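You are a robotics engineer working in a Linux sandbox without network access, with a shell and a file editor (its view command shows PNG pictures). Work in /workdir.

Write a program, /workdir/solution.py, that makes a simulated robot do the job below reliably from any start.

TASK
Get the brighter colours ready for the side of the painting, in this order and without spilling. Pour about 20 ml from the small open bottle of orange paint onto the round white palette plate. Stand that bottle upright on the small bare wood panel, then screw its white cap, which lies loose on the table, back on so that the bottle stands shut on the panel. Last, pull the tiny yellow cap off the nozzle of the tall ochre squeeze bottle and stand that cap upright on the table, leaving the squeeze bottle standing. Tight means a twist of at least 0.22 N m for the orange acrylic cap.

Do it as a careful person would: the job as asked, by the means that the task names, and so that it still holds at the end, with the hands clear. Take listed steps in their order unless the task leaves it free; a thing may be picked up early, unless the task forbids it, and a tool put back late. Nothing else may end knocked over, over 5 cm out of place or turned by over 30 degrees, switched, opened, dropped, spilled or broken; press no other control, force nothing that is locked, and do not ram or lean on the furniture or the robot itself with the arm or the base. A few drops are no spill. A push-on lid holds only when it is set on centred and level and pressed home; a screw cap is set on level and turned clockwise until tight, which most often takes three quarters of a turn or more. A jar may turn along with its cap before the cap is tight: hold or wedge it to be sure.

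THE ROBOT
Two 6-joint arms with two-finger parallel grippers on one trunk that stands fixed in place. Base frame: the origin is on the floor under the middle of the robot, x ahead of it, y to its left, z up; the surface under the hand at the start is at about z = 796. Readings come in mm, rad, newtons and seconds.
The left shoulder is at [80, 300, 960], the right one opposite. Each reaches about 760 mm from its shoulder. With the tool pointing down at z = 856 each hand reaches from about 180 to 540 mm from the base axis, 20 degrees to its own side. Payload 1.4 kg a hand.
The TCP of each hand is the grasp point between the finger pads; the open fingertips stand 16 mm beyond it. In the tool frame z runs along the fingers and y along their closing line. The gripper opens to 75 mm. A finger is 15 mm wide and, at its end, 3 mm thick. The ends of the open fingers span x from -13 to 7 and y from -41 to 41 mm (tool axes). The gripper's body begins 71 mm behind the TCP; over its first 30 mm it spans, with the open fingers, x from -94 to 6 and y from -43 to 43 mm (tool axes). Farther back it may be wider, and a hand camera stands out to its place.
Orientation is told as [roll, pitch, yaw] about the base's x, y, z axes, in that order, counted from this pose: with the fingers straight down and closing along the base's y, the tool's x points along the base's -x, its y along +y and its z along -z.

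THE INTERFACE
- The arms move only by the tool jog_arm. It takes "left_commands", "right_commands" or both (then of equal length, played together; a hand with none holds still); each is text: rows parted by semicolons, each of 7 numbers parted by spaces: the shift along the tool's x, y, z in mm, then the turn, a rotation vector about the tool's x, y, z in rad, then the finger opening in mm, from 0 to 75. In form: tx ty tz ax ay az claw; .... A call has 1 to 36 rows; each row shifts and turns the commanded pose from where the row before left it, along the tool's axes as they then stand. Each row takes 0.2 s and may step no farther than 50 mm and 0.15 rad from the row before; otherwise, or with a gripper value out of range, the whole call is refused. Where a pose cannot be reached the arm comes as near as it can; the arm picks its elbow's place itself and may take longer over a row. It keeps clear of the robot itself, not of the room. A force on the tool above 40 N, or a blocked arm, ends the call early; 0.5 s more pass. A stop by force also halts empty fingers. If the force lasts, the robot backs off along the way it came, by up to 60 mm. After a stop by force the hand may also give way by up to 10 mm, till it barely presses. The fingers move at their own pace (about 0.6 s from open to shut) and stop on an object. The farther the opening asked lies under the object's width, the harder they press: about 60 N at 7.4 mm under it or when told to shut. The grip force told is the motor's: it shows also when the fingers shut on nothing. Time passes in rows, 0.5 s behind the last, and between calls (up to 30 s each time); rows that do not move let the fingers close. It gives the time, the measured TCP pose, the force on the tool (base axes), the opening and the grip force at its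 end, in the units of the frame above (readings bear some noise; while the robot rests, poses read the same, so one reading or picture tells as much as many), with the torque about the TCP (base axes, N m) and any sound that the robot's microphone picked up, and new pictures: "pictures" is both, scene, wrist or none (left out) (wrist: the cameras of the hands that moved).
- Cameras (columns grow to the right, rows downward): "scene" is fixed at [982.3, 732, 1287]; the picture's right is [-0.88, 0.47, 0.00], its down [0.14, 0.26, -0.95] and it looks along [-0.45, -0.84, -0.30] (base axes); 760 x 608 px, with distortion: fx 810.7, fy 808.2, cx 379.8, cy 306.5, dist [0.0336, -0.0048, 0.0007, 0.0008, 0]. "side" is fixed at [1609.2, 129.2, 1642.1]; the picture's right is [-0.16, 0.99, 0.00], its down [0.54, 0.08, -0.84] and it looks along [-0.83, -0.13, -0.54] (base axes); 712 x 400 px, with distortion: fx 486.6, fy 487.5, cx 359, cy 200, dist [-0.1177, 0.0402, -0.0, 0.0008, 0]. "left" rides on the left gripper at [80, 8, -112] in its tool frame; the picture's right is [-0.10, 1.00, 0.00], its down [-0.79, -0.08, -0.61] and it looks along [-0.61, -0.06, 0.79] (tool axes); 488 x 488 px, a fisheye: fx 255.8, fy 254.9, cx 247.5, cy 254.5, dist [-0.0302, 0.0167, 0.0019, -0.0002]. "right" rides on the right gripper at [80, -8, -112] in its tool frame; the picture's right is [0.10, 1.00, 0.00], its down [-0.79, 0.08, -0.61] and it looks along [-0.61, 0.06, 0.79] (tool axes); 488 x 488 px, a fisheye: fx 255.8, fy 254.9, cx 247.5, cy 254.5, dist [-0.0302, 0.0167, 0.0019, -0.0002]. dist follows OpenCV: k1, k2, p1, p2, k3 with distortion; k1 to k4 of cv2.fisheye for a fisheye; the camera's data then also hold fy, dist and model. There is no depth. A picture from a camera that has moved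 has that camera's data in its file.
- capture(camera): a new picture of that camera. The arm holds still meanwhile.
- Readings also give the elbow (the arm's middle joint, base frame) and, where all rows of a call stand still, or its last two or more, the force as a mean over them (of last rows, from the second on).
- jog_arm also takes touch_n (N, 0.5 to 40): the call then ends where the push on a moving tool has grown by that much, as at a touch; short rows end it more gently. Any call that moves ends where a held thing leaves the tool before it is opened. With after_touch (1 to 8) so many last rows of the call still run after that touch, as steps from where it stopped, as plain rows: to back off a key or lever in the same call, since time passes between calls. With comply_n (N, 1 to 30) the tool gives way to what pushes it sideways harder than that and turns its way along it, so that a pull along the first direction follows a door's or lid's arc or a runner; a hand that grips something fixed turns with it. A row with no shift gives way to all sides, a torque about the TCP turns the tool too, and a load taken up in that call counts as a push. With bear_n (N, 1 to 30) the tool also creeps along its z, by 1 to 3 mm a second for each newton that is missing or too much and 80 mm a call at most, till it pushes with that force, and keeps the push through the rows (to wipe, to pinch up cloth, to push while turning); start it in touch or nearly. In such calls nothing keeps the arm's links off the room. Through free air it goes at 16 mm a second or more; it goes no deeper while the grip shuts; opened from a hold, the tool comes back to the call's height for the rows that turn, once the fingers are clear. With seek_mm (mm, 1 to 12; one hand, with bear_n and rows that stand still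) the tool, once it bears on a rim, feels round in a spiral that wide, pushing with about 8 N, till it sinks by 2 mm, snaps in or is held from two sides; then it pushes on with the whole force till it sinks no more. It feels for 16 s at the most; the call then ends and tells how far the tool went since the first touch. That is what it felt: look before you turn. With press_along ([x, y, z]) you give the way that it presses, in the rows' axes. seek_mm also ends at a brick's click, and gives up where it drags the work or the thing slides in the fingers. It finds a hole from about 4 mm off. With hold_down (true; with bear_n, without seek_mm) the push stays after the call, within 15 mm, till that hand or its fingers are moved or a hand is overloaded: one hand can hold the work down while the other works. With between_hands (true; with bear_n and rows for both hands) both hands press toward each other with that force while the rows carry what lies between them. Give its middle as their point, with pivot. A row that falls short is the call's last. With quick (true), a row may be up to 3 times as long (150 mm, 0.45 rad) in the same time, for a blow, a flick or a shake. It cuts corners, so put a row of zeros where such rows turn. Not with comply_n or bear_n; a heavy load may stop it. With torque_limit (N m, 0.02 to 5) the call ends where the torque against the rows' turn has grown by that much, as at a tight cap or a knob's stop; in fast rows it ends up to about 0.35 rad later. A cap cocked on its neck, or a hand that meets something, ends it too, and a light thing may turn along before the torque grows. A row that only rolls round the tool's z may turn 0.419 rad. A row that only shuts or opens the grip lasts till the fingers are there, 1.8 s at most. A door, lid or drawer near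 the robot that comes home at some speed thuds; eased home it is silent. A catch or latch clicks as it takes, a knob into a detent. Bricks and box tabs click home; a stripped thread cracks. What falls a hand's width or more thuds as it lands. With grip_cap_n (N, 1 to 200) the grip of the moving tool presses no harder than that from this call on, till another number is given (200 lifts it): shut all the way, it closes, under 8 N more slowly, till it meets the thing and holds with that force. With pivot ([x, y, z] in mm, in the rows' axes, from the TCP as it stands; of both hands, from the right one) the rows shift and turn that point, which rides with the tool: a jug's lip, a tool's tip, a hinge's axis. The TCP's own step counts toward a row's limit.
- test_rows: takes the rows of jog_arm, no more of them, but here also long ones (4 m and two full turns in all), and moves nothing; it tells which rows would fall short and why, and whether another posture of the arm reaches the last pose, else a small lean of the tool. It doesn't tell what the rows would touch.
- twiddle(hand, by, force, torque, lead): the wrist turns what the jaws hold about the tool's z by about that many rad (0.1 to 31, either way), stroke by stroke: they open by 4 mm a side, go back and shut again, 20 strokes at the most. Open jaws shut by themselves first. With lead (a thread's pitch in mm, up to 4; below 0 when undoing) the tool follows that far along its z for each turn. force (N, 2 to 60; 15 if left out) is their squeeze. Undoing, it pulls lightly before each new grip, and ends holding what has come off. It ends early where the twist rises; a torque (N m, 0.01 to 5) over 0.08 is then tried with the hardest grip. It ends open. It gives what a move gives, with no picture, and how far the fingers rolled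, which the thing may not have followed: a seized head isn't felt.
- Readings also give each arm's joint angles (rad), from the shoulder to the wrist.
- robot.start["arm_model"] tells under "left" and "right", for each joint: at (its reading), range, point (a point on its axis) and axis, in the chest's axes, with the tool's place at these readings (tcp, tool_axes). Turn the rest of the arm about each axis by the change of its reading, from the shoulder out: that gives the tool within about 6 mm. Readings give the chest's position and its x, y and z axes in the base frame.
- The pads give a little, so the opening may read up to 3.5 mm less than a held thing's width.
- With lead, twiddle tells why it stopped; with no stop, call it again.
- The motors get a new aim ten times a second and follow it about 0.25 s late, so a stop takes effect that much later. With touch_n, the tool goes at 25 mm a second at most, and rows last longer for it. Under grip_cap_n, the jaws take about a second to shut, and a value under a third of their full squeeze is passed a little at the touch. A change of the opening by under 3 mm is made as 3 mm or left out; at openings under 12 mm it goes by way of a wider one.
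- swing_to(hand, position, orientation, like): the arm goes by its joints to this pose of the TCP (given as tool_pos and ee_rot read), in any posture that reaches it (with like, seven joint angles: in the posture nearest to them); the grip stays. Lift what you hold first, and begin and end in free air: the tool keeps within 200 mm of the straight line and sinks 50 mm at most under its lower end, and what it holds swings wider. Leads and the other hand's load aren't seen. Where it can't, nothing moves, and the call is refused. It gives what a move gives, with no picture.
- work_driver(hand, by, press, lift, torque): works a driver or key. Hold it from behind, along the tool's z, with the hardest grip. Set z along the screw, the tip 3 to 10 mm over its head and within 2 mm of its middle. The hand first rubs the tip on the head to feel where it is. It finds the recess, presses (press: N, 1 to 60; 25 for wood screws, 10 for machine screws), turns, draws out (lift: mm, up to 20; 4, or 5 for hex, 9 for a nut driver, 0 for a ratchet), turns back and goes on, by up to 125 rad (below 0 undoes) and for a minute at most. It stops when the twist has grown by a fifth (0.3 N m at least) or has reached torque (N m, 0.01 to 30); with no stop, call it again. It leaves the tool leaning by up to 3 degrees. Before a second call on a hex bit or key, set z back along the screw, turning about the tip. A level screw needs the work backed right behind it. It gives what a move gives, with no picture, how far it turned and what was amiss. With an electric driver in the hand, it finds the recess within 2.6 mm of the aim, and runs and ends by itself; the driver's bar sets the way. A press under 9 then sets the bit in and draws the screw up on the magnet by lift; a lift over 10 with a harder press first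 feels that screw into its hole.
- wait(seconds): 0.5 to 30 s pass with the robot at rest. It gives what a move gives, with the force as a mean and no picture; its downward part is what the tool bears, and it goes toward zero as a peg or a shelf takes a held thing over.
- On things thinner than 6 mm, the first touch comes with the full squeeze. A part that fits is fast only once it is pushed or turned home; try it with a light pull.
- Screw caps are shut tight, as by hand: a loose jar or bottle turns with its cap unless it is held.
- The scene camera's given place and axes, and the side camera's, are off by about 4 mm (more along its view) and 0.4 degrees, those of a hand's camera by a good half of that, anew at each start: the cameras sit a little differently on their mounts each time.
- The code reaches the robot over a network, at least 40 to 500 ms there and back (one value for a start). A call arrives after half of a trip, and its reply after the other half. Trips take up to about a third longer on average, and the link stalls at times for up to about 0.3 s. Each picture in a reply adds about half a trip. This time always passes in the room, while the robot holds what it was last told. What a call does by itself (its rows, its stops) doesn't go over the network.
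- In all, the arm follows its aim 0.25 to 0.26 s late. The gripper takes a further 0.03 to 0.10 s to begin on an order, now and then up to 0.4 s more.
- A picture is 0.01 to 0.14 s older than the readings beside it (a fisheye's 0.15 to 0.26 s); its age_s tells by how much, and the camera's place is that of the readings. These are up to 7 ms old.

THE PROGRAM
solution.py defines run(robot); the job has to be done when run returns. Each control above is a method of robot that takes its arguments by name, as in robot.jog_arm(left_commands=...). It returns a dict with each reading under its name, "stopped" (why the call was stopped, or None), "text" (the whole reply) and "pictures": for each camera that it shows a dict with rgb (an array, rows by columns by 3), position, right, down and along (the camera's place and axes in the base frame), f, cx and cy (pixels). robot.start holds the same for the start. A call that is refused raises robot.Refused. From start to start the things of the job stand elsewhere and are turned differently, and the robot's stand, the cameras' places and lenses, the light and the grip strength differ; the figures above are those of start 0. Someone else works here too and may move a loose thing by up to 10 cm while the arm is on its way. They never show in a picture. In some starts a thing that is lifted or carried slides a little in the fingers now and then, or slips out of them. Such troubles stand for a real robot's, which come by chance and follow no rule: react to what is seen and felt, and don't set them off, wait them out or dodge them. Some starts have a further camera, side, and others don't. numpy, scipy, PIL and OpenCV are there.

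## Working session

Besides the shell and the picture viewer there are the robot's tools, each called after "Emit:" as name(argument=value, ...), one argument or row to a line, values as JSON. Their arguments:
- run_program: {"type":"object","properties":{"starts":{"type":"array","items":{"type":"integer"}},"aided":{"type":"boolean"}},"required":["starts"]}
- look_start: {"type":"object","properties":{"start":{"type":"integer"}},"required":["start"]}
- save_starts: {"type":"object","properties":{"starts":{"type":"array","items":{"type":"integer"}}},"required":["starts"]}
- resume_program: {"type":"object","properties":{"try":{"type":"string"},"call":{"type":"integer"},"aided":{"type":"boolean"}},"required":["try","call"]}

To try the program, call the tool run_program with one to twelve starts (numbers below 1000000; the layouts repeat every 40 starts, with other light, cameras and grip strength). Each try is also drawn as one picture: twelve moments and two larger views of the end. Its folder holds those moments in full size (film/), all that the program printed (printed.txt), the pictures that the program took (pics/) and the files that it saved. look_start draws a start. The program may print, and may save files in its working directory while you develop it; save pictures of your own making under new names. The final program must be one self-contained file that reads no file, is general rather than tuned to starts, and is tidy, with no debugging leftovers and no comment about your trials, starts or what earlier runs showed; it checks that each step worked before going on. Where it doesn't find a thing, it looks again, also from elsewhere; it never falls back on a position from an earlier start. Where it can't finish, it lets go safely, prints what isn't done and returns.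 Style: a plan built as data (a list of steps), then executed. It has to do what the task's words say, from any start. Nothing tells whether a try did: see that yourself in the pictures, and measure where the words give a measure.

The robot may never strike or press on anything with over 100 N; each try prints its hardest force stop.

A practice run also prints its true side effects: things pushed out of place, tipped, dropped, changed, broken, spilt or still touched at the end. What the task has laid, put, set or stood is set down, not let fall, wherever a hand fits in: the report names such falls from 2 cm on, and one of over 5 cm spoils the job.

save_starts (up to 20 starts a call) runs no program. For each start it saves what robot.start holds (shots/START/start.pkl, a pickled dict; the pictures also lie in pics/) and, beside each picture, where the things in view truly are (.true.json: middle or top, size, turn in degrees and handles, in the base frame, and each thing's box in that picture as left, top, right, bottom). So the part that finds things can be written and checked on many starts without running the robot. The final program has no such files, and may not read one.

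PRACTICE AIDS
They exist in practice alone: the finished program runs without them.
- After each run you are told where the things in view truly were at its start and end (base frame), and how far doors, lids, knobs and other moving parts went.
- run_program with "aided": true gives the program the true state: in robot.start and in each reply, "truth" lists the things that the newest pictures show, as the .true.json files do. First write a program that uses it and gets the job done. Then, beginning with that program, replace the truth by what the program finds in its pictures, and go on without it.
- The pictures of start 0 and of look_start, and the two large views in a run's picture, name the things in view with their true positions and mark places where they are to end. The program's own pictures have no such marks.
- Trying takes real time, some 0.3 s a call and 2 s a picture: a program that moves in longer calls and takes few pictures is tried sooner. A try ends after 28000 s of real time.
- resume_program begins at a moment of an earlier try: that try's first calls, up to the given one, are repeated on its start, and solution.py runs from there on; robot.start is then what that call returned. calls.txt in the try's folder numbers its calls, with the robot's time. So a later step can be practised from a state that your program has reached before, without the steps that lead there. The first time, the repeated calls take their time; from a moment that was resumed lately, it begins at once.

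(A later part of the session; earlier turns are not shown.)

Emit:
run_program(
  starts=[104,105,116,142,113,147,110,118],
  aided=true,
)

```text
start 104: the program ran to its end; ended at 182 s after 113 calls; force stops 0; side effects: none; picture: runs/022_start104/film.png
truly, at the start (base frame, mm): orange acrylic bottle middle [730.0, -95.0, 871.0], turned 59.0 degrees; palette plate middle [598.0, -500.0, 816.0], turned -180.0 degrees; bare wood panel middle [550.0, -218.0, 804.0], turned 13.0 degrees; yellow paint squeeze bottle middle [488.0, -355.0, 903.0], turned 180.0 degrees; orange acrylic cap middle [440.0, -200.0, 808.0], turned -180.0 degrees; paper towel roll middle [387.0, -391.0, 939.0], turned 180.0 degrees; roll's loose sheet middle [352.0, -389.0, 940.0], its own corners [[393.0, -432.0, 801.0], [362.0, -336.0, 800.0], [369.0, -326.0, 1076.0], [404.0, -426.0, 1078.0]], 7% lying open; nozzle cap middle [488.0, -355.0, 1005.0], turned 180.0 degrees; black flat brush middle [349.0, -522.0, 902.0], turned -3.0 degrees; wide wash brush middle [345.0, -545.0, 901.0], turned -10.0 degrees; water pail middle [402.0, -550.0, 856.0], turned 180.0 degrees
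truly, at the end (base frame, mm): orange acrylic bottle middle [558.0, -197.0, 875.0], turned 4.0 degrees; palette plate middle [598.0, -500.0, 816.0], turned -180.0 degrees; bare wood panel middle [550.0, -218.0, 804.0], turned 13.0 degrees; yellow paint squeeze bottle middle [488.0, -355.0, 903.0], turned 180.0 degrees; nozzle cap middle [488.0, -355.0, 1005.0], turned 180.0 degrees; orange acrylic cap middle [432.0, -183.0, 808.0], turned -170.0 degrees; paper towel roll middle [387.0, -391.0, 939.0], turned 180.0 degrees; roll's loose sheet middle [352.0, -389.0, 940.0], its own corners [[393.0, -432.0, 801.0], [362.0, -336.0, 800.0], [369.0, -326.0, 1076.0], [404.0, -426.0, 1078.0]], 7% lying open; black flat brush middle [349.0, -522.0, 902.0], turned -3.0 degrees
truly, parts that move: teal spray bottle trigger turns from 0 (shut) to 18 (open) degrees: -0 at the start, -0 to -0 on the way, -0 at the end
About 18 ml of paint lie on the plate.
  (call 90) Could not set the white cap on the neck: there is no room to set the cap on.
  (call 90) Could not set the white cap on the neck: there is no room to set the cap on.
  (call 90) Could not set the white cap on the neck: there is no room to set the cap on.
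  (call 90) Could not set the white cap on the neck: there is no room to set the cap on.
  (call 90) Could not set the white cap on the neck: there is no room to set the cap on.
  (call 90) Could not set the white cap on the neck: there is no room to set the cap on.
Not done: set the white cap on the neck; screw the white cap tight; let go of the bottle; pull the yellow cap off; stand the yellow cap on the table; take the hands away.

start 105: the program ran to its end; ended at 102 s after 74 calls; force stops 0; side effects: orange acrylic tipped; orange acrylic is still touched; picture: runs/022_start105/film.png
truly, at the start (base frame, mm): orange acrylic bottle middle [470.0, -20.0, 871.0], turned -90.0 degrees; palette plate middle [750.0, -152.0, 816.0], turned -90.0 degrees; bare wood panel middle [440.0, -185.0, 804.0], turned 0.0 degrees; yellow paint squeeze bottle middle [569.0, -155.0, 903.0], turned -72.0 degrees; orange acrylic cap middle [450.0, -310.0, 808.0], turned -90.0 degrees; green flat brush middle [402.0, 407.0, 810.0], turned 28.0 degrees; nozzle cap middle [569.0, -155.0, 1005.0], turned -72.0 degrees; taped painting middle [620.0, 208.0, 802.0], turned -92.0 degrees; paper towel roll middle [641.0, -363.0, 939.0], turned -90.0 degrees; roll's loose sheet middle [639.0, -398.0, 940.0], its own corners [[682.0, -357.0, 801.0], [586.0, -388.0, 800.0], [577.0, -379.0, 1076.0], [676.0, -346.0, 1078.0]], 7% lying open; black pencil middle [555.0, 538.0, 804.0], turned 4.0 degrees; red tube plug middle [496.0, 596.0, 810.0], turned 12.0 degrees; clear brush guard middle [567.0, 582.0, 806.0], turned 13.0 degrees; gesso jar lid middle [438.0, 638.0, 829.0], turned -90.0 degrees; gesso jar middle [438.0, 638.0, 816.0], turned -90.0 degrees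; brown pointed brush middle [573.0, 614.0, 808.0], turned -168.0 degrees
truly, at the end (base frame, mm): orange acrylic bottle middle [757.0, -125.0, 924.0], turned -142.0 degrees; palette plate middle [750.0, -152.0, 816.0], turned -90.0 degrees; bare wood panel middle [440.0, -185.0, 804.0], turned 0.0 degrees; yellow paint squeeze bottle middle [569.0, -155.0, 903.0], turned -72.0 degrees; green flat brush middle [402.0, 407.0, 810.0], turned 28.0 degrees; nozzle cap middle [569.0, -155.0, 1005.0], turned -72.0 degrees; water pail middle [800.0, -348.0, 856.0], turned -90.0 degrees; pail's wire loop middle [895.0, -343.0, 898.0], turned to -0.0 degrees (shut 0.0, open 85.0); taped painting middle [620.0, 208.0, 802.0], turned -92.0 degrees; paper towel roll middle [641.0, -363.0, 939.0], turned -90.0 degrees; wide wash brush middle [795.0, -405.0, 901.0], turned 80.0 degrees; black flat brush middle [772.0, -401.0, 902.0], turned 87.0 degrees; roll's loose sheet middle [639.0, -398.0, 940.0], its own corners [[682.0, -357.0, 801.0], [586.0, -388.0, 800.0], [577.0, -379.0, 1076.0], [676.0, -346.0, 1078.0]], 7% lying open; black pencil middle [555.0, 538.0, 804.0], turned 4.0 degrees; red tube plug middle [496.0, 596.0, 810.0], turned 12.0 degrees; glue bottle cap middle [1000.0, -350.0, 929.0], turned -90.0 degrees
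truly, parts that move: pail's wire loop turns from 0 (shut) to 85 (open) degrees: -0 at the start, -0 to -0 on the way, -0 at the end; teal spray bottle trigger turns from 0 (shut) to 18 (open) degrees: -0 at the start, -0 to -0 on the way, -0 at the end
About 18 ml of paint lie on the plate.
  (call 56) Could not stand the bottle on the panel: no clear way for the right arm.
About 18 ml of paint lie on the plate.
  (call 59) Could not stand the bottle on the panel: no clear way for the right arm.
About 18 ml of paint lie on the plate.
  (call 62) Could not stand the bottle on the panel: no clear way for the right arm.
About 18 ml of paint lie on the plate.
  (call 65) Could not stand the bottle on the panel: no clear way for the right arm.
About 18 ml of paint lie on the plate.
  (call 68) Could not stand the bottle on the panel: no clear way for the right arm.
About 18 ml of paint lie on the plate.
  (call 71) Could not stand the bottle on the panel: no clear way for the right arm.
Could not let go safely: no clear way for the right arm.
Not done: stand the bottle on the panel; hold the bottle with the left hand; take the white cap; set the white cap on the neck; screw the white cap tight; let go of the bottle; pull the yellow cap off; stand the yellow cap on the table; take the hands away.

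start 116: the program ran to its end; ended at 389 s after 236 calls; force stops 0; side effects: none; picture: runs/022_start116/film.png
truly, at the start (base frame, mm): orange acrylic bottle middle [520.0, -20.0, 871.0], turned -90.0 degrees; palette plate middle [800.0, -152.0, 816.0], turned -90.0 degrees; bare wood panel middle [570.0, -176.0, 804.0], turned 98.0 degrees; yellow paint squeeze bottle middle [587.0, -344.0, 903.0], turned 13.0 degrees; orange acrylic cap middle [500.0, -310.0, 808.0], turned -90.0 degrees; green flat brush middle [452.0, 407.0, 810.0], turned 28.0 degrees; nozzle cap middle [587.0, -344.0, 1005.0], turned 13.0 degrees; taped painting middle [670.0, 208.0, 802.0], turned -92.0 degrees; paper towel roll middle [691.0, -363.0, 939.0], turned -90.0 degrees; roll's loose sheet middle [689.0, -398.0, 940.0], its own corners [[732.0, -357.0, 801.0], [636.0, -388.0, 800.0], [627.0, -379.0, 1076.0], [726.0, -346.0, 1078.0]], 7% lying open; black pencil middle [605.0, 538.0, 804.0], turned 4.0 degrees; red tube plug middle [546.0, 596.0, 810.0], turned 12.0 degrees; gesso jar lid middle [488.0, 638.0, 829.0], turned -90.0 degrees; gesso jar middle [488.0, 638.0, 816.0], turned -90.0 degrees; clear brush guard middle [617.0, 582.0, 806.0], turned 13.0 degrees; brown pointed brush middle [623.0, 614.0, 808.0], turned -168.0 degrees
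truly, at the end (base frame, mm): orange acrylic bottle middle [553.0, -160.0, 875.0], turned -155.0 degrees; palette plate middle [800.0, -152.0, 816.0], turned -90.0 degrees; bare wood panel middle [570.0, -176.0, 804.0], turned 98.0 degrees; yellow paint squeeze bottle middle [586.0, -344.0, 903.0], turned 12.0 degrees; green flat brush middle [452.0, 407.0, 810.0], turned 28.0 degrees; orange acrylic cap middle [553.0, -160.0, 937.0], turned 71.0 degrees; nozzle cap middle [502.0, -311.0, 805.0], turned 4.0 degrees; taped painting middle [670.0, 208.0, 802.0], turned -92.0 degrees; paper towel roll middle [691.0, -363.0, 939.0], turned -90.0 degrees; black pencil middle [605.0, 538.0, 804.0], turned 4.0 degrees; roll's loose sheet middle [689.0, -398.0, 940.0], its own corners [[732.0, -357.0, 801.0], [636.0, -388.0, 800.0], [627.0, -379.0, 1076.0], [726.0, -346.0, 1078.0]], 7% lying open; red tube plug middle [546.0, 596.0, 810.0], turned 12.0 degrees; clear brush guard middle [617.0, 582.0, 806.0], turned 13.0 degrees; brown pointed brush middle [623.0, 614.0, 808.0], turned -168.0 degrees; clear brush tube middle [621.0, 613.0, 810.0], turned 12.0 degrees; pink eraser middle [575.0, 654.0, 806.0], turned -76.0 degrees
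truly, parts that move: pail's wire loop turns from 0 (shut) to 85 (open) degrees: -0 at the start, -0 to -0 on the way, -0 at the end
About 20 ml of paint lie on the plate.
The white cap is tight: it stood a twist of 0.73 N m.
All done.

start 142: the program ran to its end; ended at 366 s after 195 calls; force stops 0; side effects: none; picture: runs/022_start142/film.png
truly, at the start (base frame, mm): orange acrylic bottle middle [386.0, -44.0, 871.0], turned 159.0 degrees; palette plate middle [800.0, -202.0, 816.0], turned -90.0 degrees; bare wood panel middle [516.0, -241.0, 804.0], turned -168.0 degrees; yellow paint squeeze bottle middle [587.0, -408.0, 903.0], turned 166.0 degrees; green flat brush middle [452.0, 357.0, 810.0], turned 28.0 degrees; orange acrylic cap middle [500.0, -360.0, 808.0], turned -90.0 degrees; nozzle cap middle [587.0, -408.0, 1005.0], turned 166.0 degrees; black pencil middle [605.0, 488.0, 804.0], turned 4.0 degrees; red tube plug middle [546.0, 546.0, 810.0], turned 12.0 degrees; gesso jar lid middle [488.0, 588.0, 829.0], turned -90.0 degrees; gesso jar middle [488.0, 588.0, 816.0], turned -90.0 degrees; paper towel roll middle [691.0, -413.0, 939.0], turned -90.0 degrees; taped painting middle [670.0, 158.0, 802.0], turned -92.0 degrees; clear brush guard middle [617.0, 532.0, 806.0], turned 13.0 degrees; roll's loose sheet middle [689.0, -448.0, 940.0], its own corners [[732.0, -407.0, 801.0], [636.0, -438.0, 800.0], [627.0, -429.0, 1076.0], [726.0, -396.0, 1078.0]], 7% lying open; brown pointed brush middle [623.0, 564.0, 808.0], turned -168.0 degrees
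truly, at the end (base frame, mm): orange acrylic bottle middle [501.0, -223.0, 875.0], turned 114.0 degrees; palette plate middle [800.0, -203.0, 816.0], turned -90.0 degrees; bare wood panel middle [517.0, -242.0, 804.0], turned -168.0 degrees; yellow paint squeeze bottle middle [586.0, -409.0, 903.0], turned 166.0 degrees; orange acrylic cap middle [501.0, -223.0, 937.0], turned 82.0 degrees; green flat brush middle [452.0, 357.0, 810.0], turned 28.0 degrees; nozzle cap middle [504.0, -362.0, 805.0], turned 157.0 degrees; black pencil middle [605.0, 488.0, 804.0], turned 4.0 degrees; red tube plug middle [546.0, 546.0, 810.0], turned 12.0 degrees; gesso jar lid middle [488.0, 588.0, 829.0], turned -90.0 degrees; gesso jar middle [488.0, 588.0, 816.0], turned -90.0 degrees; paper towel roll middle [691.0, -413.0, 939.0], turned -90.0 degrees; taped painting middle [670.0, 158.0, 802.0], turned -92.0 degrees; clear brush guard middle [617.0, 532.0, 806.0], turned 13.0 degrees; roll's loose sheet middle [689.0, -448.0, 940.0], its own corners [[732.0, -407.0, 801.0], [636.0, -438.0, 800.0], [627.0, -429.0, 1076.0], [726.0, -396.0, 1078.0]], 7% lying open; brown pointed brush middle [623.0, 564.0, 808.0], turned -168.0 degrees
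truly, parts that move: pail's wire loop turns from 0 (shut) to 85 (open) degrees: -0 at the start, -0 to -0 on the way, -0 at the end
About 20 ml of paint lie on the plate.
The white cap is tight: it stood a twist of 1.09 N m.
All done.

start 113: the program ran to its end; ended at 371 s after 207 calls; force stops 0; side effects: none; picture: runs/022_start113/film.png
truly, at the start (base frame, mm): orange acrylic bottle middle [369.0, -116.0, 871.0], turned 157.0 degrees; palette plate middle [750.0, -252.0, 816.0], turned -90.0 degrees; bare wood panel middle [440.0, -285.0, 804.0], turned 0.0 degrees; yellow paint squeeze bottle middle [560.0, -289.0, 903.0], turned 65.0 degrees; green flat brush middle [402.0, 307.0, 810.0], turned 28.0 degrees; orange acrylic cap middle [450.0, -410.0, 808.0], turned -90.0 degrees; nozzle cap middle [560.0, -289.0, 1005.0], turned 65.0 degrees; black pencil middle [555.0, 438.0, 804.0], turned 4.0 degrees; red tube plug middle [496.0, 496.0, 810.0], turned 12.0 degrees; gesso jar lid middle [438.0, 538.0, 829.0], turned -90.0 degrees; gesso jar middle [438.0, 538.0, 816.0], turned -90.0 degrees; clear brush guard middle [567.0, 482.0, 806.0], turned 13.0 degrees; brown pointed brush middle [573.0, 514.0, 808.0], turned -168.0 degrees; clear brush tube middle [571.0, 513.0, 810.0], turned 12.0 degrees; pink eraser middle [525.0, 554.0, 806.0], turned -76.0 degrees; paper towel roll middle [641.0, -463.0, 939.0], turned -90.0 degrees
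truly, at the end (base frame, mm): orange acrylic bottle middle [418.0, -264.0, 875.0], turned 12.0 degrees; palette plate middle [750.0, -252.0, 816.0], turned -90.0 degrees; bare wood panel middle [439.0, -285.0, 804.0], turned 0.0 degrees; yellow paint squeeze bottle middle [560.0, -289.0, 903.0], turned 65.0 degrees; orange acrylic cap middle [418.0, -264.0, 940.0], turned -155.0 degrees; green flat brush middle [402.0, 307.0, 810.0], turned 28.0 degrees; black pencil middle [555.0, 438.0, 804.0], turned 4.0 degrees; red tube plug middle [496.0, 496.0, 810.0], turned 12.0 degrees; gesso jar lid middle [438.0, 538.0, 829.0], turned -90.0 degrees; clear brush guard middle [567.0, 482.0, 806.0], turned 13.0 degrees; gesso jar middle [438.0, 538.0, 816.0], turned -90.0 degrees; brown pointed brush middle [573.0, 514.0, 808.0], turned -168.0 degrees; clear brush tube middle [571.0, 513.0, 810.0], turned 12.0 degrees; pink eraser middle [525.0, 554.0, 806.0], turned -76.0 degrees; nozzle cap middle [445.0, -415.0, 805.0], turned 111.0 degrees; taped painting middle [620.0, 108.0, 802.0], turned -92.0 degrees
truly, parts that move: pail's wire loop turns from 0 (shut) to 85 (open) degrees: -0 at the start, -0 to -0 on the way, -0 at the end
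About 20 ml of paint lie on the plate.
The white cap is tight: it stood a twist of 0.56 N m.
All done.

start 147: the program ran to its end; ended at 309 s after 186 calls; force stops 0; side effects: none; picture: runs/022_start147/film.png
truly, at the start (base frame, mm): orange acrylic bottle middle [352.0, -65.0, 871.0], turned -72.0 degrees; palette plate middle [750.0, -202.0, 816.0], turned -90.0 degrees; bare wood panel middle [434.0, -244.0, 804.0], turned -101.0 degrees; yellow paint squeeze bottle middle [575.0, -319.0, 903.0], turned -86.0 degrees; green flat brush middle [402.0, 357.0, 810.0], turned 28.0 degrees; orange acrylic cap middle [450.0, -360.0, 808.0], turned -90.0 degrees; nozzle cap middle [575.0, -319.0, 1005.0], turned -86.0 degrees; black pencil middle [555.0, 488.0, 804.0], turned 4.0 degrees; paper towel roll middle [641.0, -413.0, 939.0], turned -90.0 degrees; taped painting middle [620.0, 158.0, 802.0], turned -92.0 degrees; red tube plug middle [496.0, 546.0, 810.0], turned 12.0 degrees; roll's loose sheet middle [639.0, -448.0, 940.0], its own corners [[682.0, -407.0, 801.0], [586.0, -438.0, 800.0], [577.0, -429.0, 1076.0], [676.0, -396.0, 1078.0]], 7% lying open; gesso jar lid middle [438.0, 588.0, 829.0], turned -90.0 degrees; clear brush guard middle [567.0, 532.0, 806.0], turned 13.0 degrees; gesso jar middle [438.0, 588.0, 816.0], turned -90.0 degrees; brown pointed brush middle [573.0, 564.0, 808.0], turned -168.0 degrees
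truly, at the end (base frame, mm): orange acrylic bottle middle [444.0, -210.0, 875.0], turned 154.0 degrees; palette plate middle [750.0, -202.0, 816.0], turned -90.0 degrees; bare wood panel middle [433.0, -244.0, 804.0], turned -101.0 degrees; yellow paint squeeze bottle middle [575.0, -319.0, 903.0], turned -86.0 degrees; orange acrylic cap middle [444.0, -210.0, 939.0], turned 172.0 degrees; green flat brush middle [402.0, 357.0, 810.0], turned 28.0 degrees; nozzle cap middle [575.0, -319.0, 1005.0], turned -86.0 degrees; black pencil middle [555.0, 488.0, 804.0], turned 4.0 degrees; taped painting middle [620.0, 158.0, 802.0], turned -92.0 degrees; red tube plug middle [496.0, 546.0, 810.0], turned 12.0 degrees; paper towel roll middle [641.0, -413.0, 939.0], turned -90.0 degrees; clear brush guard middle [567.0, 532.0, 806.0], turned 13.0 degrees; gesso jar lid middle [438.0, 588.0, 829.0], turned -90.0 degrees; roll's loose sheet middle [639.0, -448.0, 940.0], its own corners [[682.0, -407.0, 801.0], [586.0, -438.0, 800.0], [577.0, -429.0, 1076.0], [676.0, -396.0, 1078.0]], 7% lying open; gesso jar middle [438.0, 588.0, 816.0], turned -90.0 degrees; brown pointed brush middle [573.0, 564.0, 808.0], turned -168.0 degrees
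truly, parts that move: pail's wire loop turns from 0 (shut) to 85 (open) degrees: -0 at the start, -0 to -0 on the way, -0 at the end
About 19 ml of paint lie on the plate.
  (call 138) Could not screw the white cap tight: the right arm was stopped: stopped in row 3 (left hand): the arm was blocked (hand on the other arm); the commanded pose is now the measured one.
  (call 153) Could not screw the white cap tight: the fingers missed the cap.
  (call 171) Could not take the white cap: there is no room to reach the cap.
  (call 173) Could not take the white cap: there is no room to reach the cap.
  (call 175) Could not take the white cap: there is no room to reach the cap.
  (call 177) Could not take the white cap: there is no room to reach the cap.
Not done: take the white cap; set the white cap on the neck; screw the white cap tight; let go of the bottle; pull the yellow cap off; stand the yellow cap on the table; take the hands away.

start 110: the program ran to its end; ended at 406 s after 230 calls; force stops 0; side effects: none; picture: runs/022_start110/film.png
truly, at the start (base frame, mm): orange acrylic bottle middle [418.0, -38.0, 871.0], turned 63.0 degrees; palette plate middle [800.0, -202.0, 816.0], turned -90.0 degrees; bare wood panel middle [517.0, -229.0, 804.0], turned -100.0 degrees; yellow paint squeeze bottle middle [580.0, -365.0, 903.0], turned 58.0 degrees; green flat brush middle [452.0, 357.0, 810.0], turned 28.0 degrees; orange acrylic cap middle [500.0, -360.0, 808.0], turned -90.0 degrees; nozzle cap middle [580.0, -365.0, 1005.0], turned 58.0 degrees; black pencil middle [605.0, 488.0, 804.0], turned 4.0 degrees; red tube plug middle [546.0, 546.0, 810.0], turned 12.0 degrees; gesso jar lid middle [488.0, 588.0, 829.0], turned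 -90.0 degrees; gesso jar middle [488.0, 588.0, 816.0], turned -90.0 degrees; taped painting middle [670.0, 158.0, 802.0], turned -92.0 degrees; paper towel roll middle [691.0, -413.0, 939.0], turned -90.0 degrees; clear brush guard middle [617.0, 532.0, 806.0], turned 13.0 degrees; roll's loose sheet middle [689.0, -448.0, 940.0], its own corners [[732.0, -407.0, 801.0], [636.0, -438.0, 800.0], [627.0, -429.0, 1076.0], [726.0, -396.0, 1078.0]], 7% lying open; brown pointed brush middle [623.0, 564.0, 808.0], turned -168.0 degrees
truly, at the end (base frame, mm): orange acrylic bottle middle [508.0, -210.0, 875.0], turned -47.0 degrees; palette plate middle [800.0, -202.0, 816.0], turned -90.0 degrees; bare wood panel middle [519.0, -228.0, 804.0], turned -101.0 degrees; yellow paint squeeze bottle middle [580.0, -365.0, 903.0], turned 58.0 degrees; green flat brush middle [452.0, 357.0, 810.0], turned 28.0 degrees; orange acrylic cap middle [508.0, -210.0, 937.0], turned 80.0 degrees; nozzle cap middle [486.0, -361.0, 805.0], turned 77.0 degrees; black pencil middle [605.0, 488.0, 804.0], turned 4.0 degrees; red tube plug middle [546.0, 546.0, 810.0], turned 12.0 degrees; paper towel roll middle [691.0, -413.0, 939.0], turned -90.0 degrees; taped painting middle [670.0, 158.0, 802.0], turned -92.0 degrees; clear brush guard middle [617.0, 532.0, 806.0], turned 13.0 degrees; roll's loose sheet middle [689.0, -448.0, 940.0], its own corners [[732.0, -407.0, 801.0], [636.0, -438.0, 800.0], [627.0, -429.0, 1076.0], [726.0, -396.0, 1078.0]], 7% lying open; brown pointed brush middle [623.0, 564.0, 808.0], turned -168.0 degrees; clear brush tube middle [621.0, 563.0, 810.0], turned 12.0 degrees; pink eraser middle [575.0, 604.0, 806.0], turned -76.0 degrees
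truly, parts that move: pail's wire loop turns from 0 (shut) to 85 (open) degrees: -0 at the start, -0 to -0 on the way, -0 at the end
About 19 ml of paint lie on the plate.
The white cap is tight: it stood a twist of 1.07 N m.
All done.

start 118: the program ran to its end; ended at 559 s after 309 calls; force stops 0; side effects: none; picture: runs/022_start118/film.png
truly, at the start (base frame, mm): orange acrylic bottle middle [408.0, -9.0, 871.0], turned -17.0 degrees; palette plate middle [800.0, -202.0, 816.0], turned -90.0 degrees; bare wood panel middle [527.0, -213.0, 804.0], turned 93.0 degrees; yellow paint squeeze bottle middle [579.0, -360.0, 903.0], turned 98.0 degrees; green flat brush middle [452.0, 357.0, 810.0], turned 28.0 degrees; orange acrylic cap middle [500.0, -360.0, 808.0], turned -90.0 degrees; nozzle cap middle [579.0, -360.0, 1005.0], turned 98.0 degrees; black pencil middle [605.0, 488.0, 804.0], turned 4.0 degrees; red tube plug middle [546.0, 546.0, 810.0], turned 12.0 degrees; gesso jar lid middle [488.0, 588.0, 829.0], turned -90.0 degrees; gesso jar middle [488.0, 588.0, 816.0], turned -90.0 degrees; taped painting middle [670.0, 158.0, 802.0], turned -92.0 degrees; paper towel roll middle [691.0, -413.0, 939.0], turned -90.0 degrees; clear brush guard middle [617.0, 532.0, 806.0], turned 13.0 degrees; roll's loose sheet middle [689.0, -448.0, 940.0], its own corners [[732.0, -407.0, 801.0], [636.0, -438.0, 800.0], [627.0, -429.0, 1076.0], [726.0, -396.0, 1078.0]], 7% lying open; brown pointed brush middle [623.0, 564.0, 808.0], turned -168.0 degrees
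truly, at the end (base frame, mm): orange acrylic bottle middle [516.0, -196.0, 875.0], turned -70.0 degrees; palette plate middle [800.0, -203.0, 816.0], turned -90.0 degrees; bare wood panel middle [530.0, -212.0, 804.0], turned 92.0 degrees; yellow paint squeeze bottle middle [577.0, -360.0, 903.0], turned 99.0 degrees; green flat brush middle [452.0, 357.0, 810.0], turned 28.0 degrees; orange acrylic cap middle [516.0, -196.0, 937.0], turned 66.0 degrees; nozzle cap middle [502.0, -363.0, 805.0], turned 124.0 degrees; black pencil middle [605.0, 488.0, 804.0], turned 4.0 degrees; red tube plug middle [546.0, 546.0, 810.0], turned 12.0 degrees; gesso jar lid middle [488.0, 588.0, 829.0], turned -90.0 degrees; gesso jar middle [488.0, 588.0, 816.0], turned -90.0 degrees; taped painting middle [670.0, 158.0, 802.0], turned -92.0 degrees; paper towel roll middle [691.0, -413.0, 939.0], turned -90.0 degrees; clear brush guard middle [617.0, 532.0, 806.0], turned 13.0 degrees; roll's loose sheet middle [689.0, -448.0, 940.0], its own corners [[732.0, -407.0, 801.0], [636.0, -438.0, 800.0], [627.0, -429.0, 1076.0], [726.0, -396.0, 1078.0]], 7% lying open; brown pointed brush middle [623.0, 564.0, 808.0], turned -168.0 degrees
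truly, parts that move: pail's wire loop turns from 0 (shut) to 85 (open) degrees: -0 at the start, -0 to -0 on the way, -0 at the end
  (call 19) Could not take the orange bottle: the right arm was stopped: stopped in row 7 (right hand): the held thing left the tool; the commanded pose is now the measured one.
About 17 ml of paint lie on the plate.
  (call 165) Could not set the white cap on the neck: the cap did not sink over the neck.
The white cap is tight: it stood a twist of 0.57 N m.
All done.
```

```bash
cd /workdir && python3 sm.py 022; sed -n '/^== screw/,/^== let/p' runs/022_start113/trace.txt | cut -c1-230 | grep -v room | head -70
```

```text
start104 sv4 R:bot,bot | tb5 | po22 N:pla [0.8 3.8 7.4 11.1 15.5 17.8 @85.4] | sb8 N:pan | hb5 | tc6 | seat0 FAILED | tc0 | seat0 FAILED | tc0 | seat0 FAILED | tc0 | seat0 FAILED | tc0 | seat0 FAILED | tc0 | seat14 N:bot P:cap FAILED
start105 sv4 R:rol | tb7 | po21 N:pla [1.3 4.3 7.7 12.3 15.8 18.0 @83.7] | sb0 N:pan FAILED | tb0 | po0 [ @] | sb0 N:pan FAILED | tb0 | po0 [ @] | sb0 N:pan FAILED | tb0 | po0 [ @] | sb0 N:pan FAILED | tb0 | po0 [ @] | sb0 N:pan FAILED | tb0 | po0 [ @] | sb0 N:pan,pan FAILED
start110 sv4 | tb5 | po20 N:pla [2.7 4.6 7.5 10.6 13.9 17.1 19.3 @81.4] | sb7 N:pan | hb7 | tc6 | seat39 seek seek seek seek STOP | scr31 str7 Mz[0.1,0.2,0.1,0.1,0.1,0.5,1.2] | lg3 | pt20 | st9 | w2
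start113 sv4 | tb5 | po20 N:pla [3.0 6.8 10.3 14.4 18.4 20.4 @82.5] | sb7 N:pan | hb5 | tc5 | seat5 | scr68 str3 Mz[0.3,0.3,0.3,0.4,0.5,0.6,0.4] | lg3 P:bot | pt9 | st11 | w2
start116 sv4 R:rol,rol,rol | tb5 | po25 [1.3 3.6 6.2 9.7 13.2 15.5 18.1 19.9 @83.0] | sb8 N:pan | hb5 | tc11 N:cap,cap | seat7 | scr67 str14 Mz[0.1,0.1,0.1,0.1,0.1,0.3,0.8] | lg3 | pt8 N:squ | st10 | w2
start118 sv4 | tb7 P:bot STOP FAILED | tb5 | po20 N:pla [2.2 4.8 7.9 11.8 15.7 17.5 @82.2] | sb7 N:pan,pan | hb7 | tc7 | seat47 seek seek seek seek seek STOP FAILED | tc0 | seat22 seek STOP | scr58 str10 Mz[0.1,0.1,0.1,0.6,-0.1,0.4,0.6] | lg3 | pt13 N:squ | st9 | w2
start142 sv4 R:rol,rol,rol | tb5 | po20 N:pla [0.3 2.1 4.8 8.0 11.1 14.3 17.2 19.7 @81.3] | sb7 N:pan | hb5 | tc5 | seat19 seek STOP | scr36 str8 Mz[0.1,0.1,0.1,0.1,0.1,0.1,1.2] | lg3 | pt8 | st11 | w2
start147 sv4 R:rol,rol | tb6 | po25 N:pla [0.8 3.5 7.2 10.9 15.1 18.7 @87.5] | sb10 N:pan,pan P:pan,bot | hb7 | tc7 | seat6 | scr19 str2 Mz[-0.4,0.1] FAILED | tc0 | seat0 | scr12 str2 Mz[0.1] FAILED | tc3 R:cap,cap,cap,cap,cap,cap,cap,cap,cap,cap,cap,cap,cap N:cap,cap,cap,cap,cap,cap,cap P:cap FAILED | tc0 N:cap FAILED | tc0 N:cap FAILED | tc5 R:bot N:cap P:bot FAILED
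== screw the white cap tight call 94
 #95 r t 176.6 tcp [ 423.7 -274.8  948.2] cmd-q [ 0.2  0.6  0.4 -0.7 -0.3  0.4] gap 41.6 F [-0.6, 0.5, 1.6] M [-0.01, 0.06, -0.01] {'grip_cap_n': 20} 
   put cap [ 425.4 -271.7  940.9] {}
 #96 r t 180.5 tcp [ 423.1 -279.4  958.6] cmd-q [ 0.8  1.2 -0.6 -0.1  0.2  0.5] gap 41.6 F [-3.2, -3.0, 0.4] M [0.15, -0.05, 0.1]   off [ 1.7  6.1 -4.1  0.2  0.3  0.5]
 #97 r t 183.5 tcp [ 433.4 -283.9  960.7] cmd-q [ 1.2  0.3  0.6  1.6  1.7 -1.4] gap 41.9 F [3.8, -2.6, 2.2] M [0.25, 0.07, -0.25]   off [-7.5 10.6 -6.3  1.3  2.3  2.1]
   fuse #98 right cap share 0.99 n 69 [-0.6  1.2 -1.8 -0.7  0.2  0. ] 
 #99 r t 185.8 tcp [ 434.8 -283.1  960.4] cmd-q [ 1.5  1.6  0.3  2.7  3.7 -1.1] gap 41.6 F [-0.4, -4.3, 1.7] M [0.08, -0.07, -0.23]   off [-9.1 10.  -6.1  1.7  2.4  0.2]
 #100 r t 187.4 tcp [ 434.7 -281.4  959.4] cmd-q [ 2.1  1.8  1.5  3.4  4.5 -0.7] gap 41.6 F [2.2, -5.4, 6.3] M [0.25, 0.01, -0.26]   off [-9.1  8.2 -5.2  1.2  2.3  0.7]
 #101 r t 189.0 tcp [ 434.5 -280.8  959. ] cmd-q [ 2.6  2.2  1.6  4.5  5.5 -1. ] gap 41.9 F [1.2, -7.5, 6.9] M [0.38, -0.04, -0.28]   off [-8.9  7.6 -4.8  1.1  2.5  0.8]
 #102 r t 190.6 tcp [ 434.2 -279.9  958.7] cmd-q [ 3.   2.5  2.1  5.3  6.5 -1.4] gap 41.9 F [0.7, -9.2, 6.5] M [0.49, -0.06, -0.42]   off [-8.6  6.7 -4.4  1.1  2.3  0.7]
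 #103 r t 192.8 tcp [ 425.2 -271.9  953.7] cmd-q [ 2.2  2.3  1.3  4.   5.2 -1.2] gap 28.6 F [5.5, -7.2, 7.6] M [0.39, 0.16, -0.35] {'grip_cap_n': 50} 
 #104 r t 198.4 tcp [ 422.4 -271.4  954.7] cmd-q [0. 0. 0. 0. 0. 0.] gap 28.6 F [0.1, -0.3, -0.2] M [0.04, 0.0, -0.04] {'torque_limit': 0.35} stopped in row 15 (right hand): the torque grew by the amount asked; the commanded pose 
 #105 r t 200.5 tcp [ 424.  -272.5  955.5] cmd-q [ 0.2 -0.   0.2  0.2  0.1 -0.1] gap 41.6 F [-1.0, 0.1, -0.1] M [-0.11, -0.05, -0.02] {'grip_cap_n': 200} 
 #106 r t 203.5 tcp [ 431.5 -280.   954.8] cmd-q [ 0.6 -0.1  0.3  1.3  1.6 -1.2] gap 41.6 F [-0.2, -1.8, -0.2] M [0.18, 0.04, -0.23]   off [-5.8  6.9 -0.5  1.3  1.1  1.3]
   fuse #107 right cap share 0.96 n 65 [-3.6  7.9 -0.6 -1.2  1.2 -0. ] 
 #108 r t 205.6 tcp [ 425.5 -266.9  955.4] cmd-q [ 0.3 -0.1 -0.2  1.4  1.3 -0.4] gap 41.6 F [2.6, -0.7, 1.4] M [0.02, 0.03, -0.1]   off [-1.1 -3.3 -0.7 -0.3  0.1 -0.8]
 #109 r t 207.2 tcp [ 425.1 -267.9  955.2] cmd-q [-0.1 -0.6  0.6  1.1  0.7  0. ] gap 41.6 F [3.6, 0.9, 1.6] M [-0.01, 0.0, 0.01]   off [-0.7 -2.3 -0.5 -0.3  0.1 -0.3]
 #110 r t 209.4 tcp [ 424.  -268.7  955.3] cmd-q [-0.  -0.4  0.4  1.1  0.8 -0.1] gap 28.4 F [0.9, 0.4, 1.5] M [-0.04, -0.04, -0.08] {'grip_cap_n': 50} 
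 #111 r t 211.0 tcp [ 424.  -268.8  955.1] cmd-q [-0.   0.   0.6  0.6  0.8  0.7] gap 28.4 F [2.1, -0.9, 3.3] M [0.0, 0.07, 0.06]   off [ 0.3 -1.5 -3.3 -0.2  0.3 -0.8]
 #112 r t 212.6 tcp [ 423.9 -268.7  955.2] cmd-q [-0.  -0.   0.6  0.5  0.8  0.7] gap 28.4 F [2.8, -0.9, 2.9] M [-0.01, 0.09, 0.08]   off [ 0.4 -1.6 -3.4 -0.3  0.2 -0.8]
 #113 r t 214.2 tcp [ 423.6 -268.8  955.2] cmd-q [-0.   0.   0.6  0.5  0.8  0.5] gap 28.4 F [2.5, -0.6, 3.9] M [-0.01, 0.09, 0.11]   off [ 0.6 -1.5 -3.4 -0.3  0.2 -0.7]
 #114 r t 215.8 tcp [ 423.4 -268.9  955.3] cmd-q [-0.   0.1  0.5  0.5  0.7  0.7] gap 28.4 F [3.2, 0.8, 2.3] M [0.0, 0.04, 0.03]   off [ 0.8 -1.4 -3.5 -0.3  0.3 -0.8]
 #115 r t 217.4 tcp [ 423.2 -268.7  955.2] cmd-q [-0.   0.1  0.6  0.5  0.7  0.5] gap 28.4 F [3.7, -0.8, 2.6] M [0.02, 0.09, 0.04]   off [ 0.8 -1.6 -3.4 -0.3  0.2 -0.6]
 #116 r t 219.0 tcp [ 423.  -268.7  955.2] cmd-q [-0.1  0.   0.6  0.3  0.7  0.7] gap 28.4 F [3.1, -0.4, 3.5] M [0.02, 0.1, 0.12]   off [ 1.  -1.6 -3.5 -0.2  0.1 -0.9]
 #117 r t 220.6 tcp [ 422.7 -268.6  955.4] cmd-q [-0.1  0.2  0.5  0.2  0.5  1.8] gap 28.4 F [3.5, -0.8, 3.3] M [0.19, -0.04, 0.31]   off [ 1.3 -1.7 -3.6 -0.4  0.2 -1.9]
 #118 r t 222.3 tcp [ 422.3 -268.7  955.3] cmd-q [ 0.   0.2  0.5 -0.1  0.3  2.3] gap 28.4 F [1.1, -0.9, 2.5] M [0.18, -0.1, 0.32]   off [ 1.7 -1.6 -3.6 -0.6  0.  -2.3]
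 #119 r t 223.9 tcp [ 421.6 -268.   955.6] cmd-q [-0.   0.3  0.5 -0.2  0.1  2.4] gap 28.4 F [2.9, -0.9, 1.9] M [0.32, -0.11, 0.35]   off [ 2.2 -2.3 -3.8 -0.7 -0.  -2.5]
 #120 r t 225.5 tcp [ 421.3 -267.7  955.7] cmd-q [ 0.   0.2  0.6 -0.4 -0.2  2.7] gap 28.4 F [3.3, -1.8, 3.0] M [0.43, -0.06, 0.4]   off [ 2.5 -2.6 -3.9 -1.  -0.2 -2.6]
 #121 r t 227.1 tcp [ 421.  -267.9  955.6] cmd-q [ 0.1  0.4  0.4  0.  -0.2  1.1] gap 28.4 F [2.5, -0.6, 2.4] M [0.08, 0.05, 0.12]   off [ 2.7 -2.5 -3.8 -1.1 -0.1 -1. ]
 #122 r t 228.7 tcp [ 420.7 -267.8  955.7] cmd-q [ 0.   0.4  0.5  0.  -0.1  0.7] gap 28.4 F [-0.5, -1.3, 0.0] M [0.19, 0.05, 0.09]   off [ 3.  -2.5 -3.9 -0.9 -0.2 -0.7]
 #123 r t 230.3 tcp [ 420.7 -268.   955.7] cmd-q [ 0.1  0.3  0.6 -0.  -0.2  0.7] gap 28.4 F [2.2, -0.9, 2.9] M [0.11, 0.11, 0.02]   off [ 2.9 -2.3 -3.9 -1.  -0.2 -0.6]
 #124 r t 231.9 tcp [ 420.6 -268.2  955.7] cmd-q [ 0.1  0.3  0.6 -0.2 -0.2  0.9] gap 28.4 F [2.1, -0.8, 1.9] M [0.15, 0.14, 0.07]   off [ 3.  -2.1 -3.9 -1.  -0.3 -0.8]
 #125 r t 233.6 tcp [ 420.4 -267.9  955.7] cmd-q [-0.   0.5  0.5 -0.  -0.1  0.8] gap 28.4 F [0.9, -0.1, 1.4] M [0.13, 0.12, 0.1]   off [ 3.1 -2.3 -3.9 -0.9 -0.2 -0.8]
 #126 r t 235.2 tcp [ 420.3 -268.   955.7] cmd-q [-0.   0.4  0.5 -0.1 -0.   0.9] gap 28.4 F [2.7, -1.0, 2.8] M [0.14, 0.14, 0.04]   off [ 3.1 -2.3 -3.9 -0.8 -0.3 -0.9]
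 #127 r t 236.8 tcp [ 420.3 -267.9  955.7] cmd-q [-0.   0.5  0.5  0.  -0.   0.4] gap 28.4 F [2.6, -0.4, 2.8] M [0.13, 0.21, 0.08]   off [ 3.1 -2.3 -3.9 -0.8 -0.2 -0.4]
 #128 r t 238.4 tcp [ 420.1 -268.2  955.7] cmd-q [ 0.   0.5  0.5 -0.1 -0.   0.8] gap 28.4 F [0.1, -0.1, 1.4] M [0.18, 0.17, 0.1]   off [ 3.2 -2.  -4.  -0.8 -0.3 -0.8]
 #129 r t 240.1 tcp [ 420.  -268.1  955.6] cmd-q [-0.   0.6  0.4 -0.1 -0.   0.8] gap 28.4 F [0.3, -0.5, 2.0] M [0.23, 0.08, 0.13]   off [ 3.2 -2.1 -3.9 -0.8 -0.2 -0.8]
 #130 r t 241.7 tcp [ 419.9 -267.9  955.7] cmd-q [-0.1  0.6  0.4 -0.3 -0.1  2.2] gap 28.4 F [2.0, -2.3, 3.3] M [0.38, 0.0, 0.37]   off [ 3.3 -2.3 -3.9 -0.8 -0.2 -2.2]
 #131 r t 243.3 tcp [ 419.7 -268.   955.7] cmd-q [ 0.   0.7  0.4 -0.3 -0.3  2.4] gap 28.4 F [1.7, -0.9, 3.4] M [0.38, -0.04, 0.36]   off [ 3.4 -2.1 -4.  -1.  -0.2 -2.4]
 #132 r t 244.9 tcp [ 419.7 -268.8  955.7] cmd-q [ 0.2  0.6  0.5 -0.5 -0.5  2.5] gap 28.4 F [-0.8, -1.4, 2.1] M [0.27, -0.04, 0.29]   off [ 3.4 -1.3 -4.  -1.1 -0.4 -2.2]
 #133 r t 246.6 tcp [ 419.1 -267.5  955.8] cmd-q [ 0.   0.9  0.3 -0.3 -0.5  2. ] gap 28.4 F [3.3, -3.0, 5.3] M [0.44, -0.06, 0.33]   off [ 3.9 -2.5 -4.1 -1.2 -0.3 -2. ]
 #134 r t 248.2 tcp [ 419.  -267.5  955.8] cmd-q [ 0.1  1.   0.1 -0.1 -0.6  2. ] gap 28.4 F [2.8, -1.2, 5.1] M [0.49, -0.05, 0.35]   off [ 4.  -2.5 -4.1 -1.3 -0.2 -1.9]
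 #135 r t 249.8 tcp [ 419.  -267.4  955.9] cmd-q [ 0.1  1.   0.2 -0.1 -0.7  1.9] gap 28.4 F [4.6, -3.0, 5.9] M [0.45, 0.01, 0.33]   off [ 4.  -2.7 -4.1 -1.3 -0.2 -1.8]
 #136 r t 251.4 tcp [ 418.9 -267.2  955.9] cmd-q [ 0.1  1.1  0.1 -0.1 -0.8  1.7] gap 28.4 F [4.3, -3.0, 4.7] M [0.48, 0.08, 0.22]   off [ 4.  -2.8 -4.1 -1.4 -0.2 -1.6]
 #137 r t 253.0 tcp [ 418.7 -267.2  955.9] cmd-q [ 0.2  1.1  0.1 -0.1 -0.9  1.8] gap 28.4 F [-1.0, -2.9, 3.4] M [0.57, 0.03, 0.29]   off [ 4.1 -2.8 -4.1 -1.5 -0.2 -1.7]
 #138 r t 254.6 tcp [ 418.5 -267.2  955.8] cmd-q [ 0.2  1.1  0.1 -0.1 -0.9  1.5] gap 28.4 F [-0.2, -2.2, 2.4] M [0.41, 0.05, 0.22]   off [ 4.3 -2.7 -4.  -1.5 -0.3 -1.4]
 #139 r t 256.2 tcp [ 418.4 -267.2  955.8] cmd-q [ 0.2  1.2 -0.   0.  -0.9  1.5] gap 28.4 F [-2.4, -2.3, 2.7] M [0.43, 0.06, 0.23]   off [ 4.3 -2.7 -4.  -1.6 -0.2 -1.3]
 #140 r t 257.9 tcp [ 418.4 -266.9  955.8] cmd-q [ 0.2  1.2 -0.1  0.  -0.9  1.5] gap 28.4 F [2.5, -1.3, 5.0] M [0.43, 0.13, 0.25]   off [ 4.3 -2.9 -4.  -1.5 -0.2 -1.4]
 #141 r t 259.5 tcp [ 418.2 -266.9  955.8] cmd-q [ 0.1  1.3 -0.1  0.1 -0.8  1.1] gap 28.4 F [3.0, -1.5, 6.3] M [0.34, 0.14, 0.2]   off [ 4.5 -2.9 -4.  -1.5 -0.1 -1.1]
 #142 r t 261.1 tcp [ 418.1 -266.7  955.7] cmd-q [ 0.1  1.4 -0.3  0.3 -0.7  0.7] gap 28.4 F [3.9, -1.7, 6.2] M [0.34, 0.24, 0.15]   off [ 4.5 -3.  -3.9 -1.4 -0.1 -0.7]
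 #143 r t 262.7 tcp [ 418.  -266.6  955.7] cmd-q [ 0.1  1.4 -0.3  0.3 -0.6  0.4] gap 28.4 F [2.7, -0.9, 5.2] M [0.31, 0.17, 0.11]   off [ 4.6 -3.  -3.9 -1.3 -0.1 -0.4]
 #144 r t 264.3 tcp [ 417.9 -266.6  955.7] cmd-q [ 0.   1.3 -0.2  0.2 -0.5  0.3] gap 28.4 F [0.2, -0.8, 3.9] M [0.15, 0.27, 0.1]   off [ 4.6 -3.  -3.9 -1.2 -0.2 -0.3]
 #145 r t 265.9 tcp [ 417.8 -266.4  955.6] cmd-q [-0.   1.4 -0.3  0.3 -0.3  0.2] gap 28.4 F [3.3, -0.8, 5.1] M [0.15, 0.3, 0.09]   off [ 4.7 -3.1 -3.9 -1.1 -0.1 -0.2]
 #146 r t 267.9 tcp [ 421.2 -271.2  955.8] cmd-q [ 0.6  1.3 -0.1  0.9  0.2  0. ] gap 42.1 F [2.4, -2.1, 3.3] M [0.28, 0.02, -0.03] {'grip_cap_n': 200} 
 #147 r t 272.8 tcp [ 429.3 -277.   959.9] cmd-q [ 1.1  0.4  0.2  2.7  1.9 -2. ] gap 42.4 F [4.6, -4.2, 2.6] M [0.25, 0.06, -0.26]   off [-4.9  6.7 -5.1  0.6  1.9  2.2]
   fuse #148 right cap share 0.96 n 69 [-2.2  0.6 -2.6  1.7  1.  -0. ] 
 #149 r t 275.0 tcp [ 431.  -277.   959.8] cmd-q [ 1.   1.7  0.3  3.5  3.4 -1.6] gap 42.4 F [-2.2, -3.6, 1.7] M [0.21, -0.05, -0.29]   off [-7.3  6.6 -5.6  0.9  2.1  0.1]
 #150 r t 276.6 tcp [ 431.3 -275.4  959.2] cmd-q [ 1.6  2.   1.   4.2  3.9 -1. ] gap 42.4 F [5.3, -6.1, 7.3] M [0.31, 0.01, -0.24]   off [-7.5  5.  -5.   0.6  2.1  0.3]
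 #151 r t 278.2 tcp [ 431.2 -274.5  958.5] cmd-q [ 1.9  2.4  1.1  5.2  4.3 -1. ] gap 42.4 F [5.5, -6.4, 8.1] M [0.3, 0.02, -0.28]   off [-7.4  4.1 -4.2  0.4  2.2  0.3]
 #152 r t 279.9 tcp [ 431.3 -273.4  958. ] cmd-q [ 2.1  2.8  1.3  6.1  4.7 -1.4] gap 42.7 F [3.4, -6.9, 7.9] M [0.37, -0.05, -0.3]   off [-7.5  3.  -3.8  0.3  2.2  0.6]
 #153 r t 282.1 tcp [ 422.2 -266.3  951.6] cmd-q [ 1.5  2.   1.   4.5  3.4 -1. ] gap 28.6 F [5.1, -5.7, 6.4] M [0.45, 0.06, -0.25] {'grip_cap_n': 50} 
 #154 r t 283.7 tcp [ 422.  -266.3  951.5] cmd-q [1.4 2.2 1.1 3.4 3.  0.4] gap 28.4 F [3.0, -5.5, 8.4] M [0.28, -0.01, 0.06]   off [ 1.7 -4.1 -0.3 -0.8 -0.3 -1.7]
 #155 r t 285.3 tcp [ 421.6 -265.9  951.3] cmd-q [1.2 2.2 0.9 3.4 3.3 0.8] gap 28.4 F [4.4, -5.3, 8.7] M [-0.04, 0.05, 0.08]   off [ 2.  -4.5 -0.1 -0.6 -0.3 -2.2]
 #156 r t 286.9 tcp [ 421.4 -266.   951.4] cmd-q [1.2 2.1 1.1 3.1 3.4 0.9] gap 28.4 F [4.8, -3.9, 7.9] M [-0.02, 0.1, 0.08]   off [ 2.1 -4.4 -0.2 -0.4 -0.5 -2.3]
 #157 r t 288.5 tcp [ 421.2 -265.9  951.3] cmd-q [1.1 2.1 1.  3.2 3.5 0.9] gap 28.4 F [3.1, -4.3, 7.3] M [0.0, 0.03, 0.07]   off [ 2.4 -4.6 -0.1 -0.4 -0.4 -2.3]
 #158 r t 290.1 tcp [ 420.9 -265.8  951.3] cmd-q [1.1 2.  1.  3.2 3.5 0.5] gap 28.4 F [2.1, -4.5, 6.5] M [0.03, 0.1, 0.06]   off [ 2.6 -4.7 -0.1 -0.3 -0.5 -2. ]
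 #159 r t 291.8 tcp [ 420.7 -265.8  951.2] cmd-q [1.1 2.1 0.9 3.3 3.5 0.6] gap 28.4 F [5.5, -4.2, 7.9] M [0.03, 0.0, 0.06]   off [ 2.7 -4.6  0.  -0.3 -0.4 -2.1]
 #160 r t 293.4 tcp [ 420.4 -265.8  951.1] cmd-q [1.1 2.  0.9 3.1 3.4 1.3] gap 28.4 F [4.2, -4.5, 7.3] M [0.22, 0.02, 0.17]   off [ 2.9 -4.7  0.1 -0.4 -0.5 -2.8]
 #161 r t 295.0 tcp [ 419.6 -265.6  951.3] cmd-q [1.  2.2 0.8 2.8 3.4 2.6] gap 28.6 F [-0.4, -6.4, 4.5] M [0.34, -0.23, 0.39]   off [ 3.7 -4.9 -0.1 -0.3 -0.6 -4. ]
 #162 r t 297.1 tcp [ 418.4 -265.2  951.3] cmd-q [1.  2.3 0.6 2.7 3.2 2.6] gap 28.6 F [-1.0, -5.8, 4.9] M [0.34, -0.22, 0.45]   off [ 4.8 -5.3 -0.1 -0.4 -0.7 -4.1]
```

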